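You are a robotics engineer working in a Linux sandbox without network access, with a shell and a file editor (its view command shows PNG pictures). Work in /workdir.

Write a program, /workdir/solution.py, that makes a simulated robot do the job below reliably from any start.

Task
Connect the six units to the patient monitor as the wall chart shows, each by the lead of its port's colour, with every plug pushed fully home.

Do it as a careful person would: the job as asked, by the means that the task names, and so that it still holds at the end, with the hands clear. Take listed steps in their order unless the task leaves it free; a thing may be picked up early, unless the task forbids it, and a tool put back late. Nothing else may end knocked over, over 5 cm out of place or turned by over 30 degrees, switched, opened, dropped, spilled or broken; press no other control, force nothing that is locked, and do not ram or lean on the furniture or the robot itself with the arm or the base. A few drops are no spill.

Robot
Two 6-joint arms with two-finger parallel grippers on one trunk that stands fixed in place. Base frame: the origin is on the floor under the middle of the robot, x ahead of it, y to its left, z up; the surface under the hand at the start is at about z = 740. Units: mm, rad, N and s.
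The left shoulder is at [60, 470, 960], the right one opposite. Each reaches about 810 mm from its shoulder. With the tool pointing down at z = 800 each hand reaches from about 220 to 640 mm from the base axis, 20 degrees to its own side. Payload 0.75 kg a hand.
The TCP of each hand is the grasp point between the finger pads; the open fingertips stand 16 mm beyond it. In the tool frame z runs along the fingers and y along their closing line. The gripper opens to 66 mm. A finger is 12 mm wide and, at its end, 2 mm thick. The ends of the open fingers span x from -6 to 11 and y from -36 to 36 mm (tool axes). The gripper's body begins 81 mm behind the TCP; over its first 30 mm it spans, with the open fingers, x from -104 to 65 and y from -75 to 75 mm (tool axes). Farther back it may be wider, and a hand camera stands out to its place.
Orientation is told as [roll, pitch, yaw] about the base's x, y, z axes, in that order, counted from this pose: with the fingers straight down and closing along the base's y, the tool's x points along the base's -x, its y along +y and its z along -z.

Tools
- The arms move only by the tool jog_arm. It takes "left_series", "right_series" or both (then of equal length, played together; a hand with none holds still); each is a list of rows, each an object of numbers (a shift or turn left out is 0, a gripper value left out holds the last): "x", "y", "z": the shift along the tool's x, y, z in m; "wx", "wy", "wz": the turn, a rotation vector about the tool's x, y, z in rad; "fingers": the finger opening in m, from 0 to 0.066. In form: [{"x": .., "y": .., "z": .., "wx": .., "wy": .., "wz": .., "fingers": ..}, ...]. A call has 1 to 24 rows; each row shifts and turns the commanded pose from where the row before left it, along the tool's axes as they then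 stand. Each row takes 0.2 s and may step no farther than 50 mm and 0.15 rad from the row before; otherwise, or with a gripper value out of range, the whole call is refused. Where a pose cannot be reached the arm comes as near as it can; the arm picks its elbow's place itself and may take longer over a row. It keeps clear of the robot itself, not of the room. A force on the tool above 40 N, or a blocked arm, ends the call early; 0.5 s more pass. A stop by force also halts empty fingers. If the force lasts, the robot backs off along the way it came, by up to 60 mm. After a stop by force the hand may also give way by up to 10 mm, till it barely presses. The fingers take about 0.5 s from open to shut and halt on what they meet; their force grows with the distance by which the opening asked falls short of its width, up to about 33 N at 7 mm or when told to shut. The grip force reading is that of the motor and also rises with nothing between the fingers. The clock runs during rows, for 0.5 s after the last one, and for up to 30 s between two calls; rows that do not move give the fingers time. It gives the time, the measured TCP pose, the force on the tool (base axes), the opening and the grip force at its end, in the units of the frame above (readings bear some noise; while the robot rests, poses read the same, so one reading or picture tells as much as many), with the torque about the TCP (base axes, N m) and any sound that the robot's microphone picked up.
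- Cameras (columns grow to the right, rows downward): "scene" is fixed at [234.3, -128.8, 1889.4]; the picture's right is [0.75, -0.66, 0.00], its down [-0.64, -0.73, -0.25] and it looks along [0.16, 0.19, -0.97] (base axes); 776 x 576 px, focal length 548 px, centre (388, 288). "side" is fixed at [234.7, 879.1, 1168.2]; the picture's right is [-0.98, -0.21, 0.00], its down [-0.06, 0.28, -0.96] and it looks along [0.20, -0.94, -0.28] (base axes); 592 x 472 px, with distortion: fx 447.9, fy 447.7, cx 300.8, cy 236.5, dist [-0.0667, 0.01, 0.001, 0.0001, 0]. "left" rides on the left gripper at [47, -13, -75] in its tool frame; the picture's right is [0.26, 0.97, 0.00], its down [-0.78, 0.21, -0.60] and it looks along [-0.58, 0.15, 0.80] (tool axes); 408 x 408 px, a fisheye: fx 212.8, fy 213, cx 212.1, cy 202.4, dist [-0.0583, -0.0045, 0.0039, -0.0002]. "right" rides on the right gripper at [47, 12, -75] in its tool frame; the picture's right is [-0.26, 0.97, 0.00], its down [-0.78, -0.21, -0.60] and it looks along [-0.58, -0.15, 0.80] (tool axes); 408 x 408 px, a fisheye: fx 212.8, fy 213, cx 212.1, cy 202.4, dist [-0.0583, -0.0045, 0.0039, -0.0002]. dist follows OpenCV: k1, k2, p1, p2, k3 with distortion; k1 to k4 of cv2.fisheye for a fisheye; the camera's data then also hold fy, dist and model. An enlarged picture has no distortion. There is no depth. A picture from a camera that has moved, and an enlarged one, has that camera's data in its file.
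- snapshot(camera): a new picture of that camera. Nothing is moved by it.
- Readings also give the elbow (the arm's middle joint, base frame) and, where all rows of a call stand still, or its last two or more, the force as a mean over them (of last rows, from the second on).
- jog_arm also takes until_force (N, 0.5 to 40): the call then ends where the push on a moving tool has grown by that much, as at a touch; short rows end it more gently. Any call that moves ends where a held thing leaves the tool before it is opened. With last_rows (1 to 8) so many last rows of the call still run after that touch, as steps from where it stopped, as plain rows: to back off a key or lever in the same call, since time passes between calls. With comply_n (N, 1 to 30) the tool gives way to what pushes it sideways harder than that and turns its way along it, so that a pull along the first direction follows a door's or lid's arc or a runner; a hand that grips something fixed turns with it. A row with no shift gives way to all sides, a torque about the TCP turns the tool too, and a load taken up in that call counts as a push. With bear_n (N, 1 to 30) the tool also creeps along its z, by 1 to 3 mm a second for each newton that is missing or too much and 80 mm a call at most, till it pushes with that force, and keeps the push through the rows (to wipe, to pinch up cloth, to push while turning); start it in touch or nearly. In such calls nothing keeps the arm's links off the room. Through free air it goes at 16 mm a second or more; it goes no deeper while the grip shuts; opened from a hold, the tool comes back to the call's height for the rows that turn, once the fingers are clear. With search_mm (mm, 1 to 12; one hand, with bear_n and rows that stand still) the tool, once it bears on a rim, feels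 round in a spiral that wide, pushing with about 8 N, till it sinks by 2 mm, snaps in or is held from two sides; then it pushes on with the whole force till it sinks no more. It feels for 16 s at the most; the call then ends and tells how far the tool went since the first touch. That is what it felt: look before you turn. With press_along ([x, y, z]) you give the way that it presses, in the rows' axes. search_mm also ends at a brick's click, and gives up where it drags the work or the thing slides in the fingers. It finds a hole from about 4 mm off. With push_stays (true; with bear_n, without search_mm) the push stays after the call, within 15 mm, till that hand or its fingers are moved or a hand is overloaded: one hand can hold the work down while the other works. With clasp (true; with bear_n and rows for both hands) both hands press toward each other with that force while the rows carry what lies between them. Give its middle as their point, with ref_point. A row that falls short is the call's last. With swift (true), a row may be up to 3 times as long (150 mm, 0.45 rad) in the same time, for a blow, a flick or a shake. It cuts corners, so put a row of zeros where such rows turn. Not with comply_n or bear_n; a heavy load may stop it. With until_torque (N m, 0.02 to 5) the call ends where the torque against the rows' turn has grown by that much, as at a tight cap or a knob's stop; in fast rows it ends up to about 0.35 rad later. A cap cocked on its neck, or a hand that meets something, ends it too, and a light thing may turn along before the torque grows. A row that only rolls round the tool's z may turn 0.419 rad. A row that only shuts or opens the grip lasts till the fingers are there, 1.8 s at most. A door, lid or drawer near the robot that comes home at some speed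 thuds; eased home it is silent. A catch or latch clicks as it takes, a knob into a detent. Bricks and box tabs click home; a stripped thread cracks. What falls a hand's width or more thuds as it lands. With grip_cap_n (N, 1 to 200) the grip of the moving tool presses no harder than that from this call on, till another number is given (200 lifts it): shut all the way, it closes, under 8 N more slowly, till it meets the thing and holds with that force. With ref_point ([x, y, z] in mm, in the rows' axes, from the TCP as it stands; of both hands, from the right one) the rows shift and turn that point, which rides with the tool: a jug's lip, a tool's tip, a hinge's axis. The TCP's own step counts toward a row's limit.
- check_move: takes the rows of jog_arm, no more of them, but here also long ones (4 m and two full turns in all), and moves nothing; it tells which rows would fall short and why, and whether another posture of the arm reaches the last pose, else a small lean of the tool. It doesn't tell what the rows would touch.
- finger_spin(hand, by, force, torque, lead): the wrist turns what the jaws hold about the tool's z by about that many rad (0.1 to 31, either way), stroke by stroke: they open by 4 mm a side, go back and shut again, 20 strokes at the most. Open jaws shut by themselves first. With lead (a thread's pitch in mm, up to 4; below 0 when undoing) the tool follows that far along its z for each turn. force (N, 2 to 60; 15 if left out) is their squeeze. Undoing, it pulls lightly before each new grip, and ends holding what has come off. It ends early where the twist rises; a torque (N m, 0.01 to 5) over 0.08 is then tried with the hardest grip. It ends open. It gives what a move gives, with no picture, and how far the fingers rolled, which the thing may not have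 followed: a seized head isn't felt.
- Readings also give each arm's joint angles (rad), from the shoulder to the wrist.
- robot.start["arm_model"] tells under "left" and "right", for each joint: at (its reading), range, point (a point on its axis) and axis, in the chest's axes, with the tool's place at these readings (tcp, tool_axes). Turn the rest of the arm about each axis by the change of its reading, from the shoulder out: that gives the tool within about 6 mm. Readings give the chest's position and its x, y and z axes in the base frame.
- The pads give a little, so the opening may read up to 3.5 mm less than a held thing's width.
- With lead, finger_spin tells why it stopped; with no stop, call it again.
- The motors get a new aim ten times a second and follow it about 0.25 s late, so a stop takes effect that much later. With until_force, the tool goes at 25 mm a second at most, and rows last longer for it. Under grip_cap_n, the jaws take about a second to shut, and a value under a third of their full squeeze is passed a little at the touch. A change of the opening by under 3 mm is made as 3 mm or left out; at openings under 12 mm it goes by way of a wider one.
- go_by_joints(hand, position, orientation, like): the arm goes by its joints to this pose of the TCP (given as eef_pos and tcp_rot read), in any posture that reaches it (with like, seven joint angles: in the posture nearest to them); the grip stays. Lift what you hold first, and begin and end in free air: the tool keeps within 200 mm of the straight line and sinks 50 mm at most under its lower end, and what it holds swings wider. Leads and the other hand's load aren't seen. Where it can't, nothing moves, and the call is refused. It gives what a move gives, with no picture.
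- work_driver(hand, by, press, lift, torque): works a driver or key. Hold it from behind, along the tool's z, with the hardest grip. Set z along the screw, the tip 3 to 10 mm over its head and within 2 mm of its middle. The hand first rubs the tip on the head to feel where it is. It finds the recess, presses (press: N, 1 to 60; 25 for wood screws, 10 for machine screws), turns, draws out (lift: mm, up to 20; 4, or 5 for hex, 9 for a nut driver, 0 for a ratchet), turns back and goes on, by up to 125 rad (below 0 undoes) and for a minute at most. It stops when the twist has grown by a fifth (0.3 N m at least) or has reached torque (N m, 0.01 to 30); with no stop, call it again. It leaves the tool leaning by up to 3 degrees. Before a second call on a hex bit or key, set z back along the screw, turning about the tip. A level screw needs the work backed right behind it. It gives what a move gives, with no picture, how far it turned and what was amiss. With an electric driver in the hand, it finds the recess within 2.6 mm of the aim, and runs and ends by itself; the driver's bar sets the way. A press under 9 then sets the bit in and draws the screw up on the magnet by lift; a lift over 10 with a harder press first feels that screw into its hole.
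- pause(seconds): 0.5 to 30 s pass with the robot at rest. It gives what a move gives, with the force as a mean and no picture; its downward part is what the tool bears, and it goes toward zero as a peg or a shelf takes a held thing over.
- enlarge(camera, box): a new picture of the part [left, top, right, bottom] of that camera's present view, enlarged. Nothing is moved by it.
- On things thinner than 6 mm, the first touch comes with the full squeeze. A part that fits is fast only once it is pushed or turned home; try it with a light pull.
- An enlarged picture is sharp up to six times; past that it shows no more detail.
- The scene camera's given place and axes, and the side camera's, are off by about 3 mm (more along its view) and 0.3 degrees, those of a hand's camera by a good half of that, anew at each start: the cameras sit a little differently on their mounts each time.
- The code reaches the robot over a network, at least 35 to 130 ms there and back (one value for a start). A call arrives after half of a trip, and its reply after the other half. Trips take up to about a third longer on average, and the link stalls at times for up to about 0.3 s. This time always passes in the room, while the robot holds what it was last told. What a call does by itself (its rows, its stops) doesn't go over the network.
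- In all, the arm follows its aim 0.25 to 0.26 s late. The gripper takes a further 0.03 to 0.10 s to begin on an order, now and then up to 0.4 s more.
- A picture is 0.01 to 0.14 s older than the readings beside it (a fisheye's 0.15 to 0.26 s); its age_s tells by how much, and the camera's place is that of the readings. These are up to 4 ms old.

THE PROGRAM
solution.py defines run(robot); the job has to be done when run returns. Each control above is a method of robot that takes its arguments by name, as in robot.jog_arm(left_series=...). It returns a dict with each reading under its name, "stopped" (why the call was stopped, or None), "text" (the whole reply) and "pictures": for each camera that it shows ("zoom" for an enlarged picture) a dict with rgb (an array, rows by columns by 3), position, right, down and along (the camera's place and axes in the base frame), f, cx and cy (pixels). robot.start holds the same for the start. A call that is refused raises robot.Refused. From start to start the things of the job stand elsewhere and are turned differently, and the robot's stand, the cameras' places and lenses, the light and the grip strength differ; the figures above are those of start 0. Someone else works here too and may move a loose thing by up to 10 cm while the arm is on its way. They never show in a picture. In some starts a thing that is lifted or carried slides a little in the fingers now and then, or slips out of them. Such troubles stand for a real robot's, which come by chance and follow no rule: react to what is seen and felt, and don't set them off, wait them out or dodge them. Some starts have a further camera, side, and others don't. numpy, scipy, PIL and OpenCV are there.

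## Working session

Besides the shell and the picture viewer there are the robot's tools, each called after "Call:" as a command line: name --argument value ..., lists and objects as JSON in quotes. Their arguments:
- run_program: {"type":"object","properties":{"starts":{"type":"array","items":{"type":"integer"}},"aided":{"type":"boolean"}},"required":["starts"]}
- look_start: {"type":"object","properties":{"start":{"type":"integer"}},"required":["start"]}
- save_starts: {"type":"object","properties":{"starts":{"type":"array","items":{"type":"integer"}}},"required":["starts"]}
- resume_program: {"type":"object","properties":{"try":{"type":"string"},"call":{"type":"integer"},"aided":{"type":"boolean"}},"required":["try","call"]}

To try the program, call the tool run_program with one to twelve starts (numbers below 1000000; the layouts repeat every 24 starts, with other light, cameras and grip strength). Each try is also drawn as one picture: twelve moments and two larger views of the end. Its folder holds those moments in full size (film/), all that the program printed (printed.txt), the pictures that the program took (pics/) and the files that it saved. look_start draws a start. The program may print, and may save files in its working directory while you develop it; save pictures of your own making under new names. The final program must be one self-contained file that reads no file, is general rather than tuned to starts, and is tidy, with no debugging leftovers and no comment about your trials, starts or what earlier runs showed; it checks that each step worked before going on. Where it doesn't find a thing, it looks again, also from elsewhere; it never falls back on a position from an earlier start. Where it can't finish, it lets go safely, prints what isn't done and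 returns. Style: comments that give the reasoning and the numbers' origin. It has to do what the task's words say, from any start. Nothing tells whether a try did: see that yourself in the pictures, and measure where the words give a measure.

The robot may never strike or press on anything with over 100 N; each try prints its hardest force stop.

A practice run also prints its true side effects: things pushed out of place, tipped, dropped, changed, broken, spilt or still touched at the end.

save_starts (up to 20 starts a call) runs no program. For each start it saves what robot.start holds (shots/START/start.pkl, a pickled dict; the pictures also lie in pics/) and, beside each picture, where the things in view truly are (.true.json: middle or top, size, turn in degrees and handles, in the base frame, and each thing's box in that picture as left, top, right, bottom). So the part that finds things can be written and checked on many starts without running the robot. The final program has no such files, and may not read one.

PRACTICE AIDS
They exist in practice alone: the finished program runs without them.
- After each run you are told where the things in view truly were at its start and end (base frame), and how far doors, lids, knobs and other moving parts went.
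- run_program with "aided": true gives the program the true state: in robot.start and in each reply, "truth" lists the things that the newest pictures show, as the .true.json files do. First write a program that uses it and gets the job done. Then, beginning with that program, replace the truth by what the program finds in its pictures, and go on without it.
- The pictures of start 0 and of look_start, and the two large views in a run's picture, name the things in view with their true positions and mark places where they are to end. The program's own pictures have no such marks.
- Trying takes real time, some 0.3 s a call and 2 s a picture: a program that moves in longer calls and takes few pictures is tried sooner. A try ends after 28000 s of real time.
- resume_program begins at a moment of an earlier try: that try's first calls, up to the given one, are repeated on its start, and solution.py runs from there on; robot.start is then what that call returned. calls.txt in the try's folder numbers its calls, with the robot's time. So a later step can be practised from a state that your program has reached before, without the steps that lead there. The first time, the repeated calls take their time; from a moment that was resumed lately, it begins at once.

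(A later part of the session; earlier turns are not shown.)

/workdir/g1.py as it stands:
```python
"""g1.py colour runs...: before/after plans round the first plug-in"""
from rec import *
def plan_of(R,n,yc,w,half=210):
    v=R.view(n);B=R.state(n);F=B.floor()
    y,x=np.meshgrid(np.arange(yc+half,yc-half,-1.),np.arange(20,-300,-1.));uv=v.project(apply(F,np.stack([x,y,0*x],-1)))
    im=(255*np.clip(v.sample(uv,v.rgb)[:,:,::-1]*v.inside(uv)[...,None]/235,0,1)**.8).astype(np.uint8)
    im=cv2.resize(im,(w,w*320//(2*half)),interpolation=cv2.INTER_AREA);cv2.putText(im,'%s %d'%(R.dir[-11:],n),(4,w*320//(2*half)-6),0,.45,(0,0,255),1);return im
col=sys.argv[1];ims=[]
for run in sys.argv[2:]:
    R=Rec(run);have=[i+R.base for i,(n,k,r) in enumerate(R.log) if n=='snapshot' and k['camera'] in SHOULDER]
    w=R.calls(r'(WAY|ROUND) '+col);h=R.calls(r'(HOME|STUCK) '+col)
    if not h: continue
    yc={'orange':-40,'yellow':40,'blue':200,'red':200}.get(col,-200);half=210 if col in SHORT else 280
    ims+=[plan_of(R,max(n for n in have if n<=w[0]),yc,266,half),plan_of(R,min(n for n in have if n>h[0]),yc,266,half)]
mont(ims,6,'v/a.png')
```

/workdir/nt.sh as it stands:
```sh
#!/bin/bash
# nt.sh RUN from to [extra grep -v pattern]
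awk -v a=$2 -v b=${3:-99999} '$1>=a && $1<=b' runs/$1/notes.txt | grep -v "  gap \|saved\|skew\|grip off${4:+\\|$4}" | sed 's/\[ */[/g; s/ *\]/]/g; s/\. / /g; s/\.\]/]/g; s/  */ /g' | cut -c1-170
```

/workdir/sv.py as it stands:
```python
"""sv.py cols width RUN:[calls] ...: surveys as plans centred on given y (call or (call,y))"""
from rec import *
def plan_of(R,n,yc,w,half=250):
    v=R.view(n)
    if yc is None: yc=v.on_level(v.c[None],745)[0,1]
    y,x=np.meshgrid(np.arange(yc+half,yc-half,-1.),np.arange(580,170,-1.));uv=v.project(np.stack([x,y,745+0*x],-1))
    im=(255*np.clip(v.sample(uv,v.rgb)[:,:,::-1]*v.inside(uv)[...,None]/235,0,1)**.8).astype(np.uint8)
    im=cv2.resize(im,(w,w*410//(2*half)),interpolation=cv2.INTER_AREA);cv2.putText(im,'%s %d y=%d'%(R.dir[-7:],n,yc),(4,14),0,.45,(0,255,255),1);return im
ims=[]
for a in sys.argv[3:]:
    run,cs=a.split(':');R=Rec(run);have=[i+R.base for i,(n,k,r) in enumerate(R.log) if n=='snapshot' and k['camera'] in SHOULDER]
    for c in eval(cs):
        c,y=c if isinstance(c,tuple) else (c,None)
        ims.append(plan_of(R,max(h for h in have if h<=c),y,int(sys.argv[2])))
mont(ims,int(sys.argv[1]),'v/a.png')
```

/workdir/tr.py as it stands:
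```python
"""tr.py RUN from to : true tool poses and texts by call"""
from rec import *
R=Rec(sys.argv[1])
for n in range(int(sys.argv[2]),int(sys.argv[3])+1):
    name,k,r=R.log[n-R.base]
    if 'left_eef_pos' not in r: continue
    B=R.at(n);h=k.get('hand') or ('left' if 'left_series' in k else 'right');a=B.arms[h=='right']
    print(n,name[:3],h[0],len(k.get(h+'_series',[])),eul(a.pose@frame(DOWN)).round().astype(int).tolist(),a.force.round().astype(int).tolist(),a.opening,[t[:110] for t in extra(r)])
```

```bash
cd /workdir && cp -r src src_040; cat > ns.sh <<'E'
#!/bin/bash
./nt.sh $1 $2 ${3:-99999} "  fit\|push\| port \|slack\|beside\| near \|standoff\|in hand\|pivoted\|backed\|shut 16\|CHECK${4:+\\|$4}"
E
chmod +x ns.sh; ./nt.sh 040_start71 36 60 "  fit"; ./ns.sh 040_start57 60
```

```text
36 right [1.3 0.4 2.15 -2.04 0.79 1.66] 462 1.00 [492.65 104.9 781.66 0.02 0.02 19.54]
36 [-0.13 -0.41 -0.19 1.27 0.62 3.92] [491.7 106.76 782.9 0 0 19.73] 742.900254689605
39 right [1.46 0.77 0.95 2.23 -1.38 -2] 468 1.00 [491.53 109.05 783.22 -0.24 -0.53 19.44]
39 [-0.13 -0.56 -0.11 1.26 0.53 3.83] [492.31 107.53 782.93 0 0 19.82] 742.9273062248142
41 right [1.37 0.94 0.54 2.41 -1.41 -0.89] 488 0.99 [492.28 108.23 783.55 0.03 -0.48 19.81]
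41 [-0.11 -0.7 0.05 1.34 0.49 3.86] [491.85 107.06 783.1 0 0 19.72] 743.1042970880092
43 right [0.82 0.32 2.16 2.54 0.65 -1.76] 400 1.00 [493.2 105.55 782.1 0 0.41 20.15]
43 [-0.09 -0.74 0.03 1.31 0.51 3.77] [492.63 107.87 782.77 0 0 19.87] 742.7681760968156
45 green 68 [-28.16 -281.67 0.71 0 0.11 -5.5]
45 black 41 [82.83 -155.23 -0.49 0.01 -0.05 0.74]
45 orange 96 [-9.56 -179.88 1.35 0.03 0.09 -7.91]
47 black 96 [-59.51 -374.2 2.25 0.06 0.1 -25.63]
50 yellow 96 [16.92 190.66 -0.82 0.01 -0.05 -6.84]
50 blue 96 [61.87 276.78 -0.67 0.02 -0.06 -6.52]
50 TROUBLE the cameras find no place to look from
53 TROUBLE the cameras find no place to look from
155 harm {'yel>ora': 2.0, 'red>yel': 3.9, 'red>blu': 2.0, 'red>ora': 0.9, 'blu>yel': 2.0, 'blu>ora': 2.0, 'gre>bla': 2.0}
155 ORDER ('orange', 'yellow', 'blue', 'red', 'black', 'green')
162 ROUND orange orange [420 -16 748 -3 -1 -65] right [0 0 0 6] [396 -51 -65] pivot
209 HOME orange orange [35.9 0.7 1.2] roll 0
217 ROUND orange monitor [438 -22 748 -6 7 54] right [20 0 0 6] [444 -52 34] pivot
254 HOME orange monitor [30.4 0.6 0.5] roll 0
269 WAY yellow monitor [321 -2 747 -2 -1 106] right [45 0 0 1] 
303 HOME yellow monitor [31.5 1.1 0.6] roll 0
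312 ROUND yellow yellow [276 -1 743 1 1 100] left [20 0 0 6] [337 41 80] pivot
347 HOME yellow yellow [30 2.9 -0] roll 0
355 ROUND blue monitor [501 -27 748 -5 0 45] right [30 0 -20 6] [454 -36 25] pivot
362 shut 18.5 of 20.6 6.5
386 HOME blue monitor [9.6 0.4 0.2] roll 0
395 ROUND blue blue [434 43 747 1 0 59] left [30 0 -12 6] [405 190 79] pivot
402 shut 2.0 of 19.8 6.5
402 TROUBLE the fingers shut on 2 mm, not on the blue plug alone
422 ROUND blue blue [452 39 747 -0 -2 55] left [30 0 -12 6] [394 180 95] pivot
435 TROUBLE the left arm was stopped: stopped in row 6 (left hand): the force on the tool passed its limit at 43 N (the readings are from after the stop); the commanded p
458 TUG blue [452 39 747 -0 -2 55] [358 73 748 0 0 -100] left [20 0 0 2] [346 -72 748 0 0 -100]
459 TROUBLE the left arm was stopped: stopped in row 12 (left hand): the force on the tool passed its limit at 45 N (the readings are from after the stop); the commanded 
554 WAY blue blue [404 153 747 0 -0 83] left [25 0 0 1] 
561 shut 17.2 of 18.0 1
565 shut 17.0 of 18.0 5.0
568 ASKEW [394 287 748 0 0 -9]
577 ASKEW [392 291 748 0 0 -10]
585 TROUBLE the blue plug is not seen in the fingers
606 TUG blue [404 153 747 0 -0 83] [383 170 748 0 0 170] left [20 0 0 2] [352 123 748 0 0 170]
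608 TROUBLE the left arm was stopped: stopped in row 13 (left hand): the force on the tool passed its limit at 42 N (the readings are from after the stop); the commanded 
698 WAY blue blue [373 229 748 1 -0 43] left [45 0 0 1] 
706 shut 17.0 of 18.0 1
709 TROUBLE the blue plug is not seen in the fingers
730 TUG blue [373 229 748 1 -0 43] [359 213 748 0 0 80] left [20 0 0 2] [331 146 748 0 0 80]
738 cable 0.0
784 WAY blue blue [331 307 752 -40 40 141] left [45 0 10 1] 
787 TROUBLE the blue plug is no longer where it was
804 TUG blue [331 307 752 -40 40 141] [355 257 748 0 0 100] left [20 1 0 2] [358 135 748 0 0 100]
810 TROUBLE something lies under the fingers
```

```bash
cd /workdir && export OMP_NUM_THREADS=1; python3 sv.py 4 400 "040_start57:[(162,60),(217,60),(269,60),(312,60),(355,60),(395,60),(422,60),(554,60)]"; python3 tr.py 040_start57 396 436
```

```text
396 jog l 15 [431, 45, 823, -12, -29, 65] [-8, 15, 1] 26.9 []
398 jog l 6 [428, 46, 781, -14, -31, 66] [0, 0, 3] 26.9 []
400 go_ l 0 [430, 43, 769, -15, -30, 66] [-1, 3, 3] 26.9 []
401 go_ l 0 [430, 43, 769, -14, -30, 66] [-5, 11, 7] 27.0 []
402 jog l 4 [432, 43, 772, -14, -30, 66] [-2, 4, 8] 2.0 []
403 go_ l 0 [433, 43, 773, -14, -30, 66] [-5, 8, 1] 1.9 []
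404 go_ l 0 [433, 43, 773, -14, -30, 66] [0, 2, -1] 1.9 []
405 jog l 4 [433, 43, 773, -14, -30, 66] [-1, 2, -1] 27.9 []
406 jog l 7 [423, 35, 817, -14, -30, 65] [1, -1, -5] 27.9 []
407 jog l 11 [425, -17, 906, -14, -23, 25] [8, -15, -1] 65.8 []
409 jog l 11 [363, 249, 911, 3, -24, -4] [6, -6, -1] 65.8 []
411 jog l 8 [342, 67, 995, -19, -10, 1] [-6, 7, -3] 65.8 []
414 jog l 4 [338, 50, 1014, -15, -10, -3] [-5, 8, -3] 65.8 []
417 jog l 7 [324, 183, 981, 1, -2, -3] [6, -8, 0] 65.8 []
419 jog l 12 [338, 470, 1147, 0, -19, 0] [6, 0, 4] 65.8 []
420 jog r 13 [365, -149, 998, 10, -10, 11] [-6, -6, -2] 65.8 []
423 jog r 13 [341, -468, 1149, 0, -20, 0] [6, 0, 4] 65.8 []
424 jog l 23 [446, 39, 822, -14, -31, 61] [-9, 15, 1] 26.9 []
426 jog l 6 [447, 43, 779, -14, -30, 62] [1, -3, 3] 26.9 []
428 go_ l 0 [448, 38, 768, -14, -30, 62] [-9, 15, 3] 26.9 []
429 go_ l 0 [447, 41, 764, -14, -31, 61] [10, -17, -6] 26.9 []
430 jog l 4 [446, 40, 767, -14, -30, 61] [4, -7, -1] 16.8 []
431 jog l 3 [443, 40, 780, -14, -31, 61] [9, -17, -7] 16.8 []
432 jog l 16 [388, 160, 787, -14, -28, 97] [16, -23, -7] 16.8 []
433 jog l 5 [388, 170, 773, -14, -29, 100] [8, -18, 9] 16.8 []
434 jog l 4 [388, 170, 773, -14, -29, 101] [8, -19, 9] 18.0 []
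435 jog l 6 [381, 160, 776, -19, -37, 118] [5, -10, -3] 20.4 ['stopped in row 6 (left hand): the force on the tool passed its limit at 43 N (the readings are from after the ']
436 go_ l 0 [382, 158, 777, -20, -37, 118] [-3, 4, -2] 20.1 []
```

View /workdir/v/a.png

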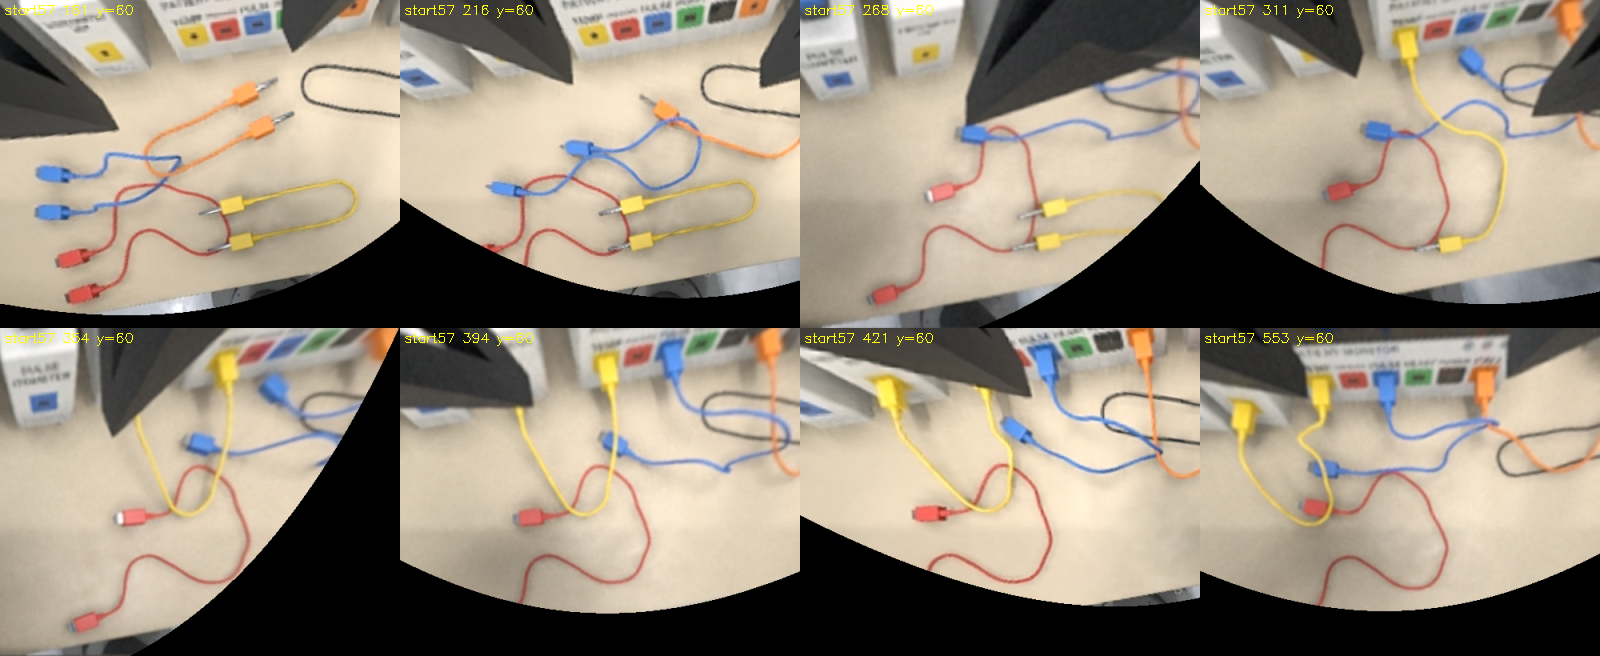

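```bash
cd /workdir && export OMP_NUM_THREADS=1; ./nt.sh 040_start71 51 175 "  fit\|push\| port " | head -30; ./ns.sh 040_start71 176 | cut -c1-110 | head -60
```

```text
53 TROUBLE the cameras find no place to look from
93 backed monitor [31.8 7.7 -6.2]
108 backed monitor [11.1 -7.5 4.6]
120 backed monitor [-1 -3.2 -0.8]
122 slack yellow 35
133 backed yellow [34.9 -5.01 -3.68] slack 1
135 slack blue 1
135 slack black 32
152 backed black [35.33 6.78 -5.58] slack -1
154 slack green 18
163 backed green [19.56 7.64 -7.35] slack -1
165 slack orange 13
173 backed orange [12.85 5.76 -7.32] slack 1
175 harm {'yel>ora': 2.0, 'blu>ora': 2.0, 'gre>bla': 1.6, 'ora>yel': 0.7}
175 ORDER ('orange', 'yellow', 'black', 'green', 'blue')
182 ROUND orange orange [386 123 748 1 0 -43] right [0 0 28 6] [395 -59 -63] pivot
191 shut 17.5 of 21.1 6.5
223 HOME orange orange [32.5 0.1 0.5] roll 0
237 WAY orange monitor [440 13 749 2 -1 67] right [45 0 0 1] 
270 HOME orange monitor [31.3 0.7 1.1] roll 0
282 WAY yellow yellow [286 90 749 1 -1 98] left [35 0 0 1] 
314 HOME yellow yellow [30.7 -0.5 -0.1] roll 0
322 WAY yellow monitor [445 227 759 -2 -1 -4] left [45 0 0 1] 
324 WAY yellow monitor [453 230 749 -0 -0 -5] left [45 0 0 1] 
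331 shut 17.0 of 18.0 1
352 HOME yellow monitor [31.1 -1 -0.1] roll 0
362 ROUND black monitor [500 -233 753 -4 3 -87] right [20 0 0 6] [513 -292 -87] 
379 ROUND black monitor [510 -287 752 -3 1 -90] right [20 0 0 6] [487 -323 -90] 
396 ROUND black monitor [485 -319 752 -3 2 -90] right [45 0 0 6] [543 -307 -70] 
413 ROUND black monitor [451 -238 752 -4 3 -78] right [20 0 0 6] [474 -202 -58] 
431 ROUND black monitor [439 -252 751 -3 3 -89] right [20 0 0 6] [462 -216 -69] 
450 ROUND black monitor [433 -257 760 -53 -4 -95] right [20 0 53 6] [456 -221 -75] 
452 ROUND black monitor [436 -260 753 1 -1 -94] right [20 0 0 6] [459 -224 -74] 
471 ROUND black monitor [456 -231 751 -1 1 -74] right [20 0 0 6] [479 -195 -54] 
489 ROUND black monitor [448 -253 751 -2 3 -85] right [20 0 0 6] [471 -217 -65] 
507 ROUND black monitor [454 -252 752 -2 3 -82] right [20 0 0 6] [477 -216 -62] 
524 ROUND green monitor [421 -286 751 -1 -0 -66] right [20 0 0 6] [408 49 34] 
547 ROUND green monitor [406 52 745 1 -3 47] left [20 0 0 6] [429 88 47] pivot
581 HOME green monitor [13.3 -0.6 -0] roll 0
596 WAY green green [382 -221 750 -1 0 -79] right [35 0 0 1] 
620 HOME green green [14 0.1 0.5] roll 0
636 WAY blue monitor [326 489 750 0 -1 106] left [45 0 0 1] 
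660 HOME blue monitor [10 -0.4 0.1] roll 0
668 WAY blue blue [298 402 746 -4 6 91] left [45 0 0 1] 
690 HOME blue blue [10.3 -0.1 -0.1] roll 0
719 ROUND black monitor [539 -306 753 -2 2 -79] right [45 1 0 6] [503 -283 -79] 
737 ROUND black monitor [502 -285 752 -4 3 -87] right [20 0 0 6] [525 -249 -67] 
755 ROUND black monitor [525 -251 752 -3 2 -77] right [20 0 0 6] [512 -192 -57] 
772 ROUND black monitor [509 -191 757 -1 0 -68] right [45 0 0 6] [522 -249 -68] 
790 ROUND black monitor [520 -248 752 -3 1 -72] right [20 0 0 6] [497 -283 -72] 
808 ROUND black monitor [494 -277 752 -3 1 -82] right [20 0 0 6] [517 -242 -62] 
825 ROUND black monitor [515 -240 752 -3 1 -70] right [20 0 0 6] [492 -276 -90] 
842 ROUND black monitor [491 -272 751 -3 1 -89] right [20 0 0 6] [514 -236 -69] 
860 ROUND black monitor [514 -234 752 -2 1 -72] right [20 0 0 6] [478 -211 -72] 
911 AGAIN stuck
921 ROUND black monitor [477 -212 752 4 -4 97] right [20 0 0 6] [512 -235 77] 
923 ROUND black monitor [477 -211 754 0 0 -83] right [20 1 0 6] [513 -234 -83] 
941 ROUND black monitor [512 -235 752 -4 2 -82] right [0 0 0 6] [489 -271 -82] 
958 ROUND black monitor [487 -268 752 -3 1 -83] right [20 0 0 6] [510 -232 -63] 
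976 ROUND black monitor [508 -231 752 -2 1 -71] right [20 0 0 6] [521 -290 -71] 
993 ROUND black monitor [519 -285 752 -2 1 -76] right [45 0 0 6] [532 -343 -76] 
1011 ROUND black monitor [425 -283 751 -3 3 -92] right [20 0 0 6] [448 -247 -72] 
1030 ROUND black monitor [422 -280 751 -1 2 -104] right [20 0 0 6] [444 -245 -84] 
1048 ROUND black monitor [426 -269 751 0 2 -96] right [20 0 0 6] [448 -233 -76] 
1067 ROUND black monitor [423 -269 752 -3 3 -97] right [20 0 0 6] [446 -233 -77] 
```

```bash
cd /workdir && export OMP_NUM_THREADS=1; ./ns.sh 040_start65 60 | cut -c1-130
```

```text
77 ROUND green off [395 -608 745 -2 -1 -126] right [20 0 0 6] [275 -597 -86]
84 shut 17.0 of 18.0 6.5
202 harm {'yel>ora': 2.0, 'red>blu': 2.0, 'red>ora': 0.8, 'blu>ora': 3.3, 'gre>bla': 2.0, 'bla>gre': 1.5}
202 ORDER ('orange', 'yellow', 'blue', 'red', 'black', 'green')
210 ROUND orange orange [417 -62 745 1 0 -103] right [0 0 0 6] [385 -89 -103] pivot
216 shut 17.0 of 18.0 6.5
248 HOME orange orange [32.3 -1.8 0.1] roll 0
258 WAY orange monitor [447 -193 745 0 0 42] right [45 0 0 1] 
264 shut 17.0 of 18.0 1
287 HOME orange monitor [30.7 0.4 -0.7] roll 0
303 WAY yellow yellow [279 -165 740 -54 9 111] right [45 0 54 1] 
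306 WAY yellow yellow [279 -161 744 1 -2 110] right [45 0 0 1] 
314 shut 17.0 of 18.0 1
339 STUCK yellow yellow [22.1 8.6 -0] roll 30
352 shut 19.6 of 20.1 5.0
364 AGAIN home
379 ROUND yellow monitor [472 89 747 28 -5 60] right [30 0 -28 6] [469 59 60] pivot
386 shut 17.2 of 21.1 6.5
390 TROUBLE the right arm was stopped: stopped in row 3 (right hand): the held thing left the tool; the commanded pose is now the 
403 TROUBLE the yellow plug lies out of reach
418 TUG yellow [514 76 743 -0 -0 63] [485 28 745 0 0 50] left [0 0 -12 2] [428 53 745 0 0 50]
426 cable 2.8
439 TROUBLE the yellow plug lies out of reach
454 TUG yellow [507 82 743 -0 1 51] [475 44 745 0 0 50] left [0 0 -12 2] [418 69 745 0 0 50]
461 cable 2.8
474 ROUND yellow monitor [502 95 742 -1 1 54] left [0 0 -28 6] [413 104 54] pivot
481 shut 20.0 of 21.1 6.5
511 HOME yellow monitor [29.1 1.2 0.2] roll 0
519 WAY blue blue [471 161 744 2 0 74] left [25 0 0 1] 
525 shut 17.0 of 18.0 1
543 HOME blue blue [10.7 0.3 -0.1] roll 0
551 TROUBLE the blue plug lies out of reach
559 TROUBLE the blue plug lies out of reach
574 TUG blue [533 145 743 0 0 5] [490 141 745 0 0 -170] left [20 1 0 2] [434 186 745 0 0 -170]
581 cable 2.8
601 ROUND blue monitor [490 180 743 1 1 11] left [20 0 0 6] [407 -53 -49] 
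607 shut 17.0 of 18.0 6.5
649 TUG blue [283 -64 745 0 0 -60] [316 -10 745 0 0 90] right [20 0 0 2] [396 -18 745 0 0 90]
658 cable 2.8
```

```bash
cd /workdir && export OMP_NUM_THREADS=1; python3 sv.py 4 400 "040_start65:[(210,0),(303,0),(379,0),(519,100),(551,100),(601,100),(640,60),(649,60)]"; python3 tr.py 040_start65 604 614
```

```text
604 jog l 6 [492, 180, 775, 1, -20, 11] [1, -1, 3] 25.2 []
606 go_ l 0 [490, 181, 762, 1, -20, 11] [3, 0, 4] 25.2 []
607 jog l 4 [489, 181, 761, 1, -19, 10] [0, 0, 3] 17.0 []
608 jog l 4 [488, 182, 776, 1, -19, 10] [8, -5, -6] 17.0 []
609 jog l 22 [427, -41, 782, 0, -20, -47] [-7, 16, 2] 17.2 []
610 jog l 5 [413, -49, 766, 1, -20, -49] [3, 4, 6] 17.2 []
611 go_ l 0 [416, -47, 767, 0, -20, -48] [6, -8, -1] 17.0 []
612 jog l 4 [414, -47, 766, 1, -20, -49] [-3, 5, -1] 28.0 []
613 jog l 7 [408, -40, 812, 1, -20, -48] [9, -13, -5] 28.0 []
614 jog l 10 [472, 166, 909, 0, -19, -14] [9, -7, -3] 66.0 []
```

View /workdir/v/a.png

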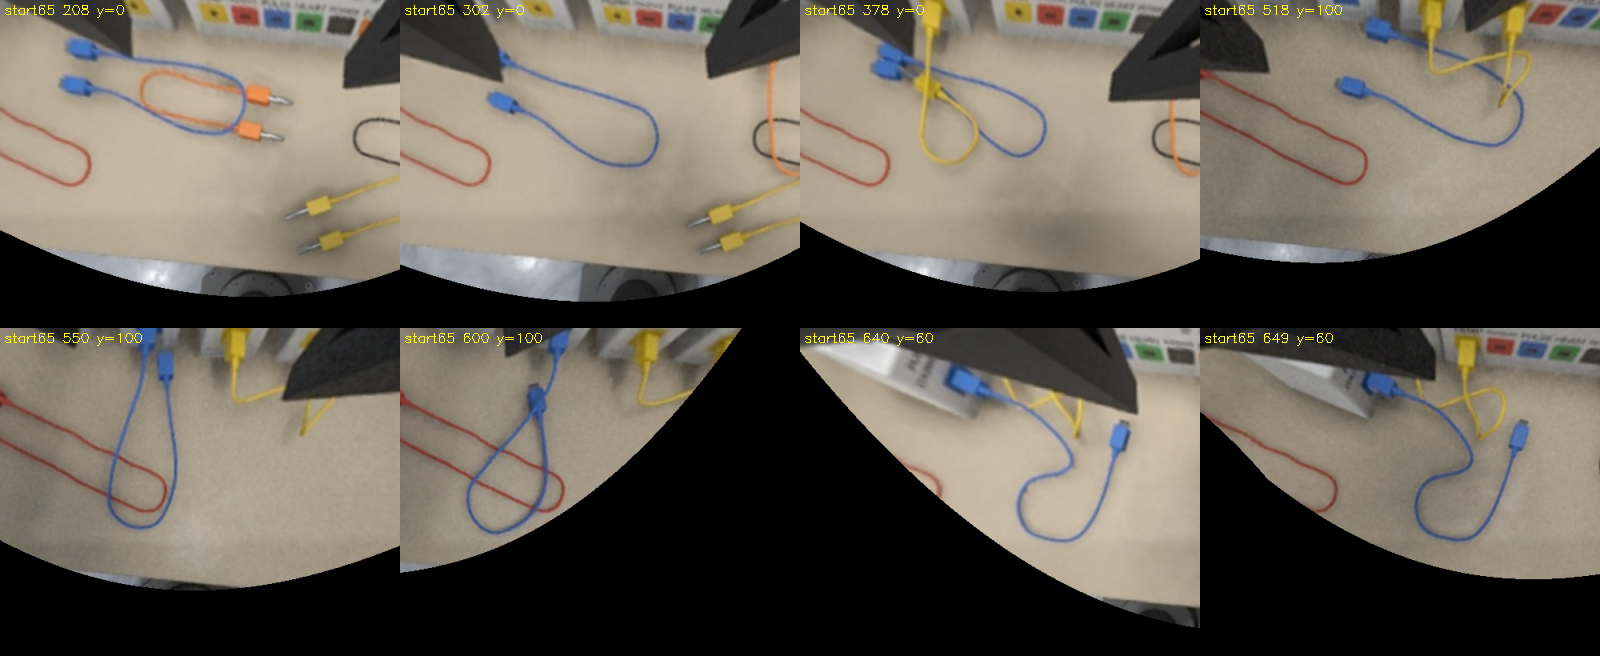

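```bash
cd /workdir && export OMP_NUM_THREADS=1; R=$(ls runs | grep ^040); python3 g1.py yellow $R; cp v/a.png v/b.png; python3 g1.py orange $R; python3 -c "
import cv2,numpy as np
cv2.imwrite('v/a.png',np.vstack([cv2.imread('v/b.png'),cv2.imread('v/a.png')]))"
```

```text
(no output)
```

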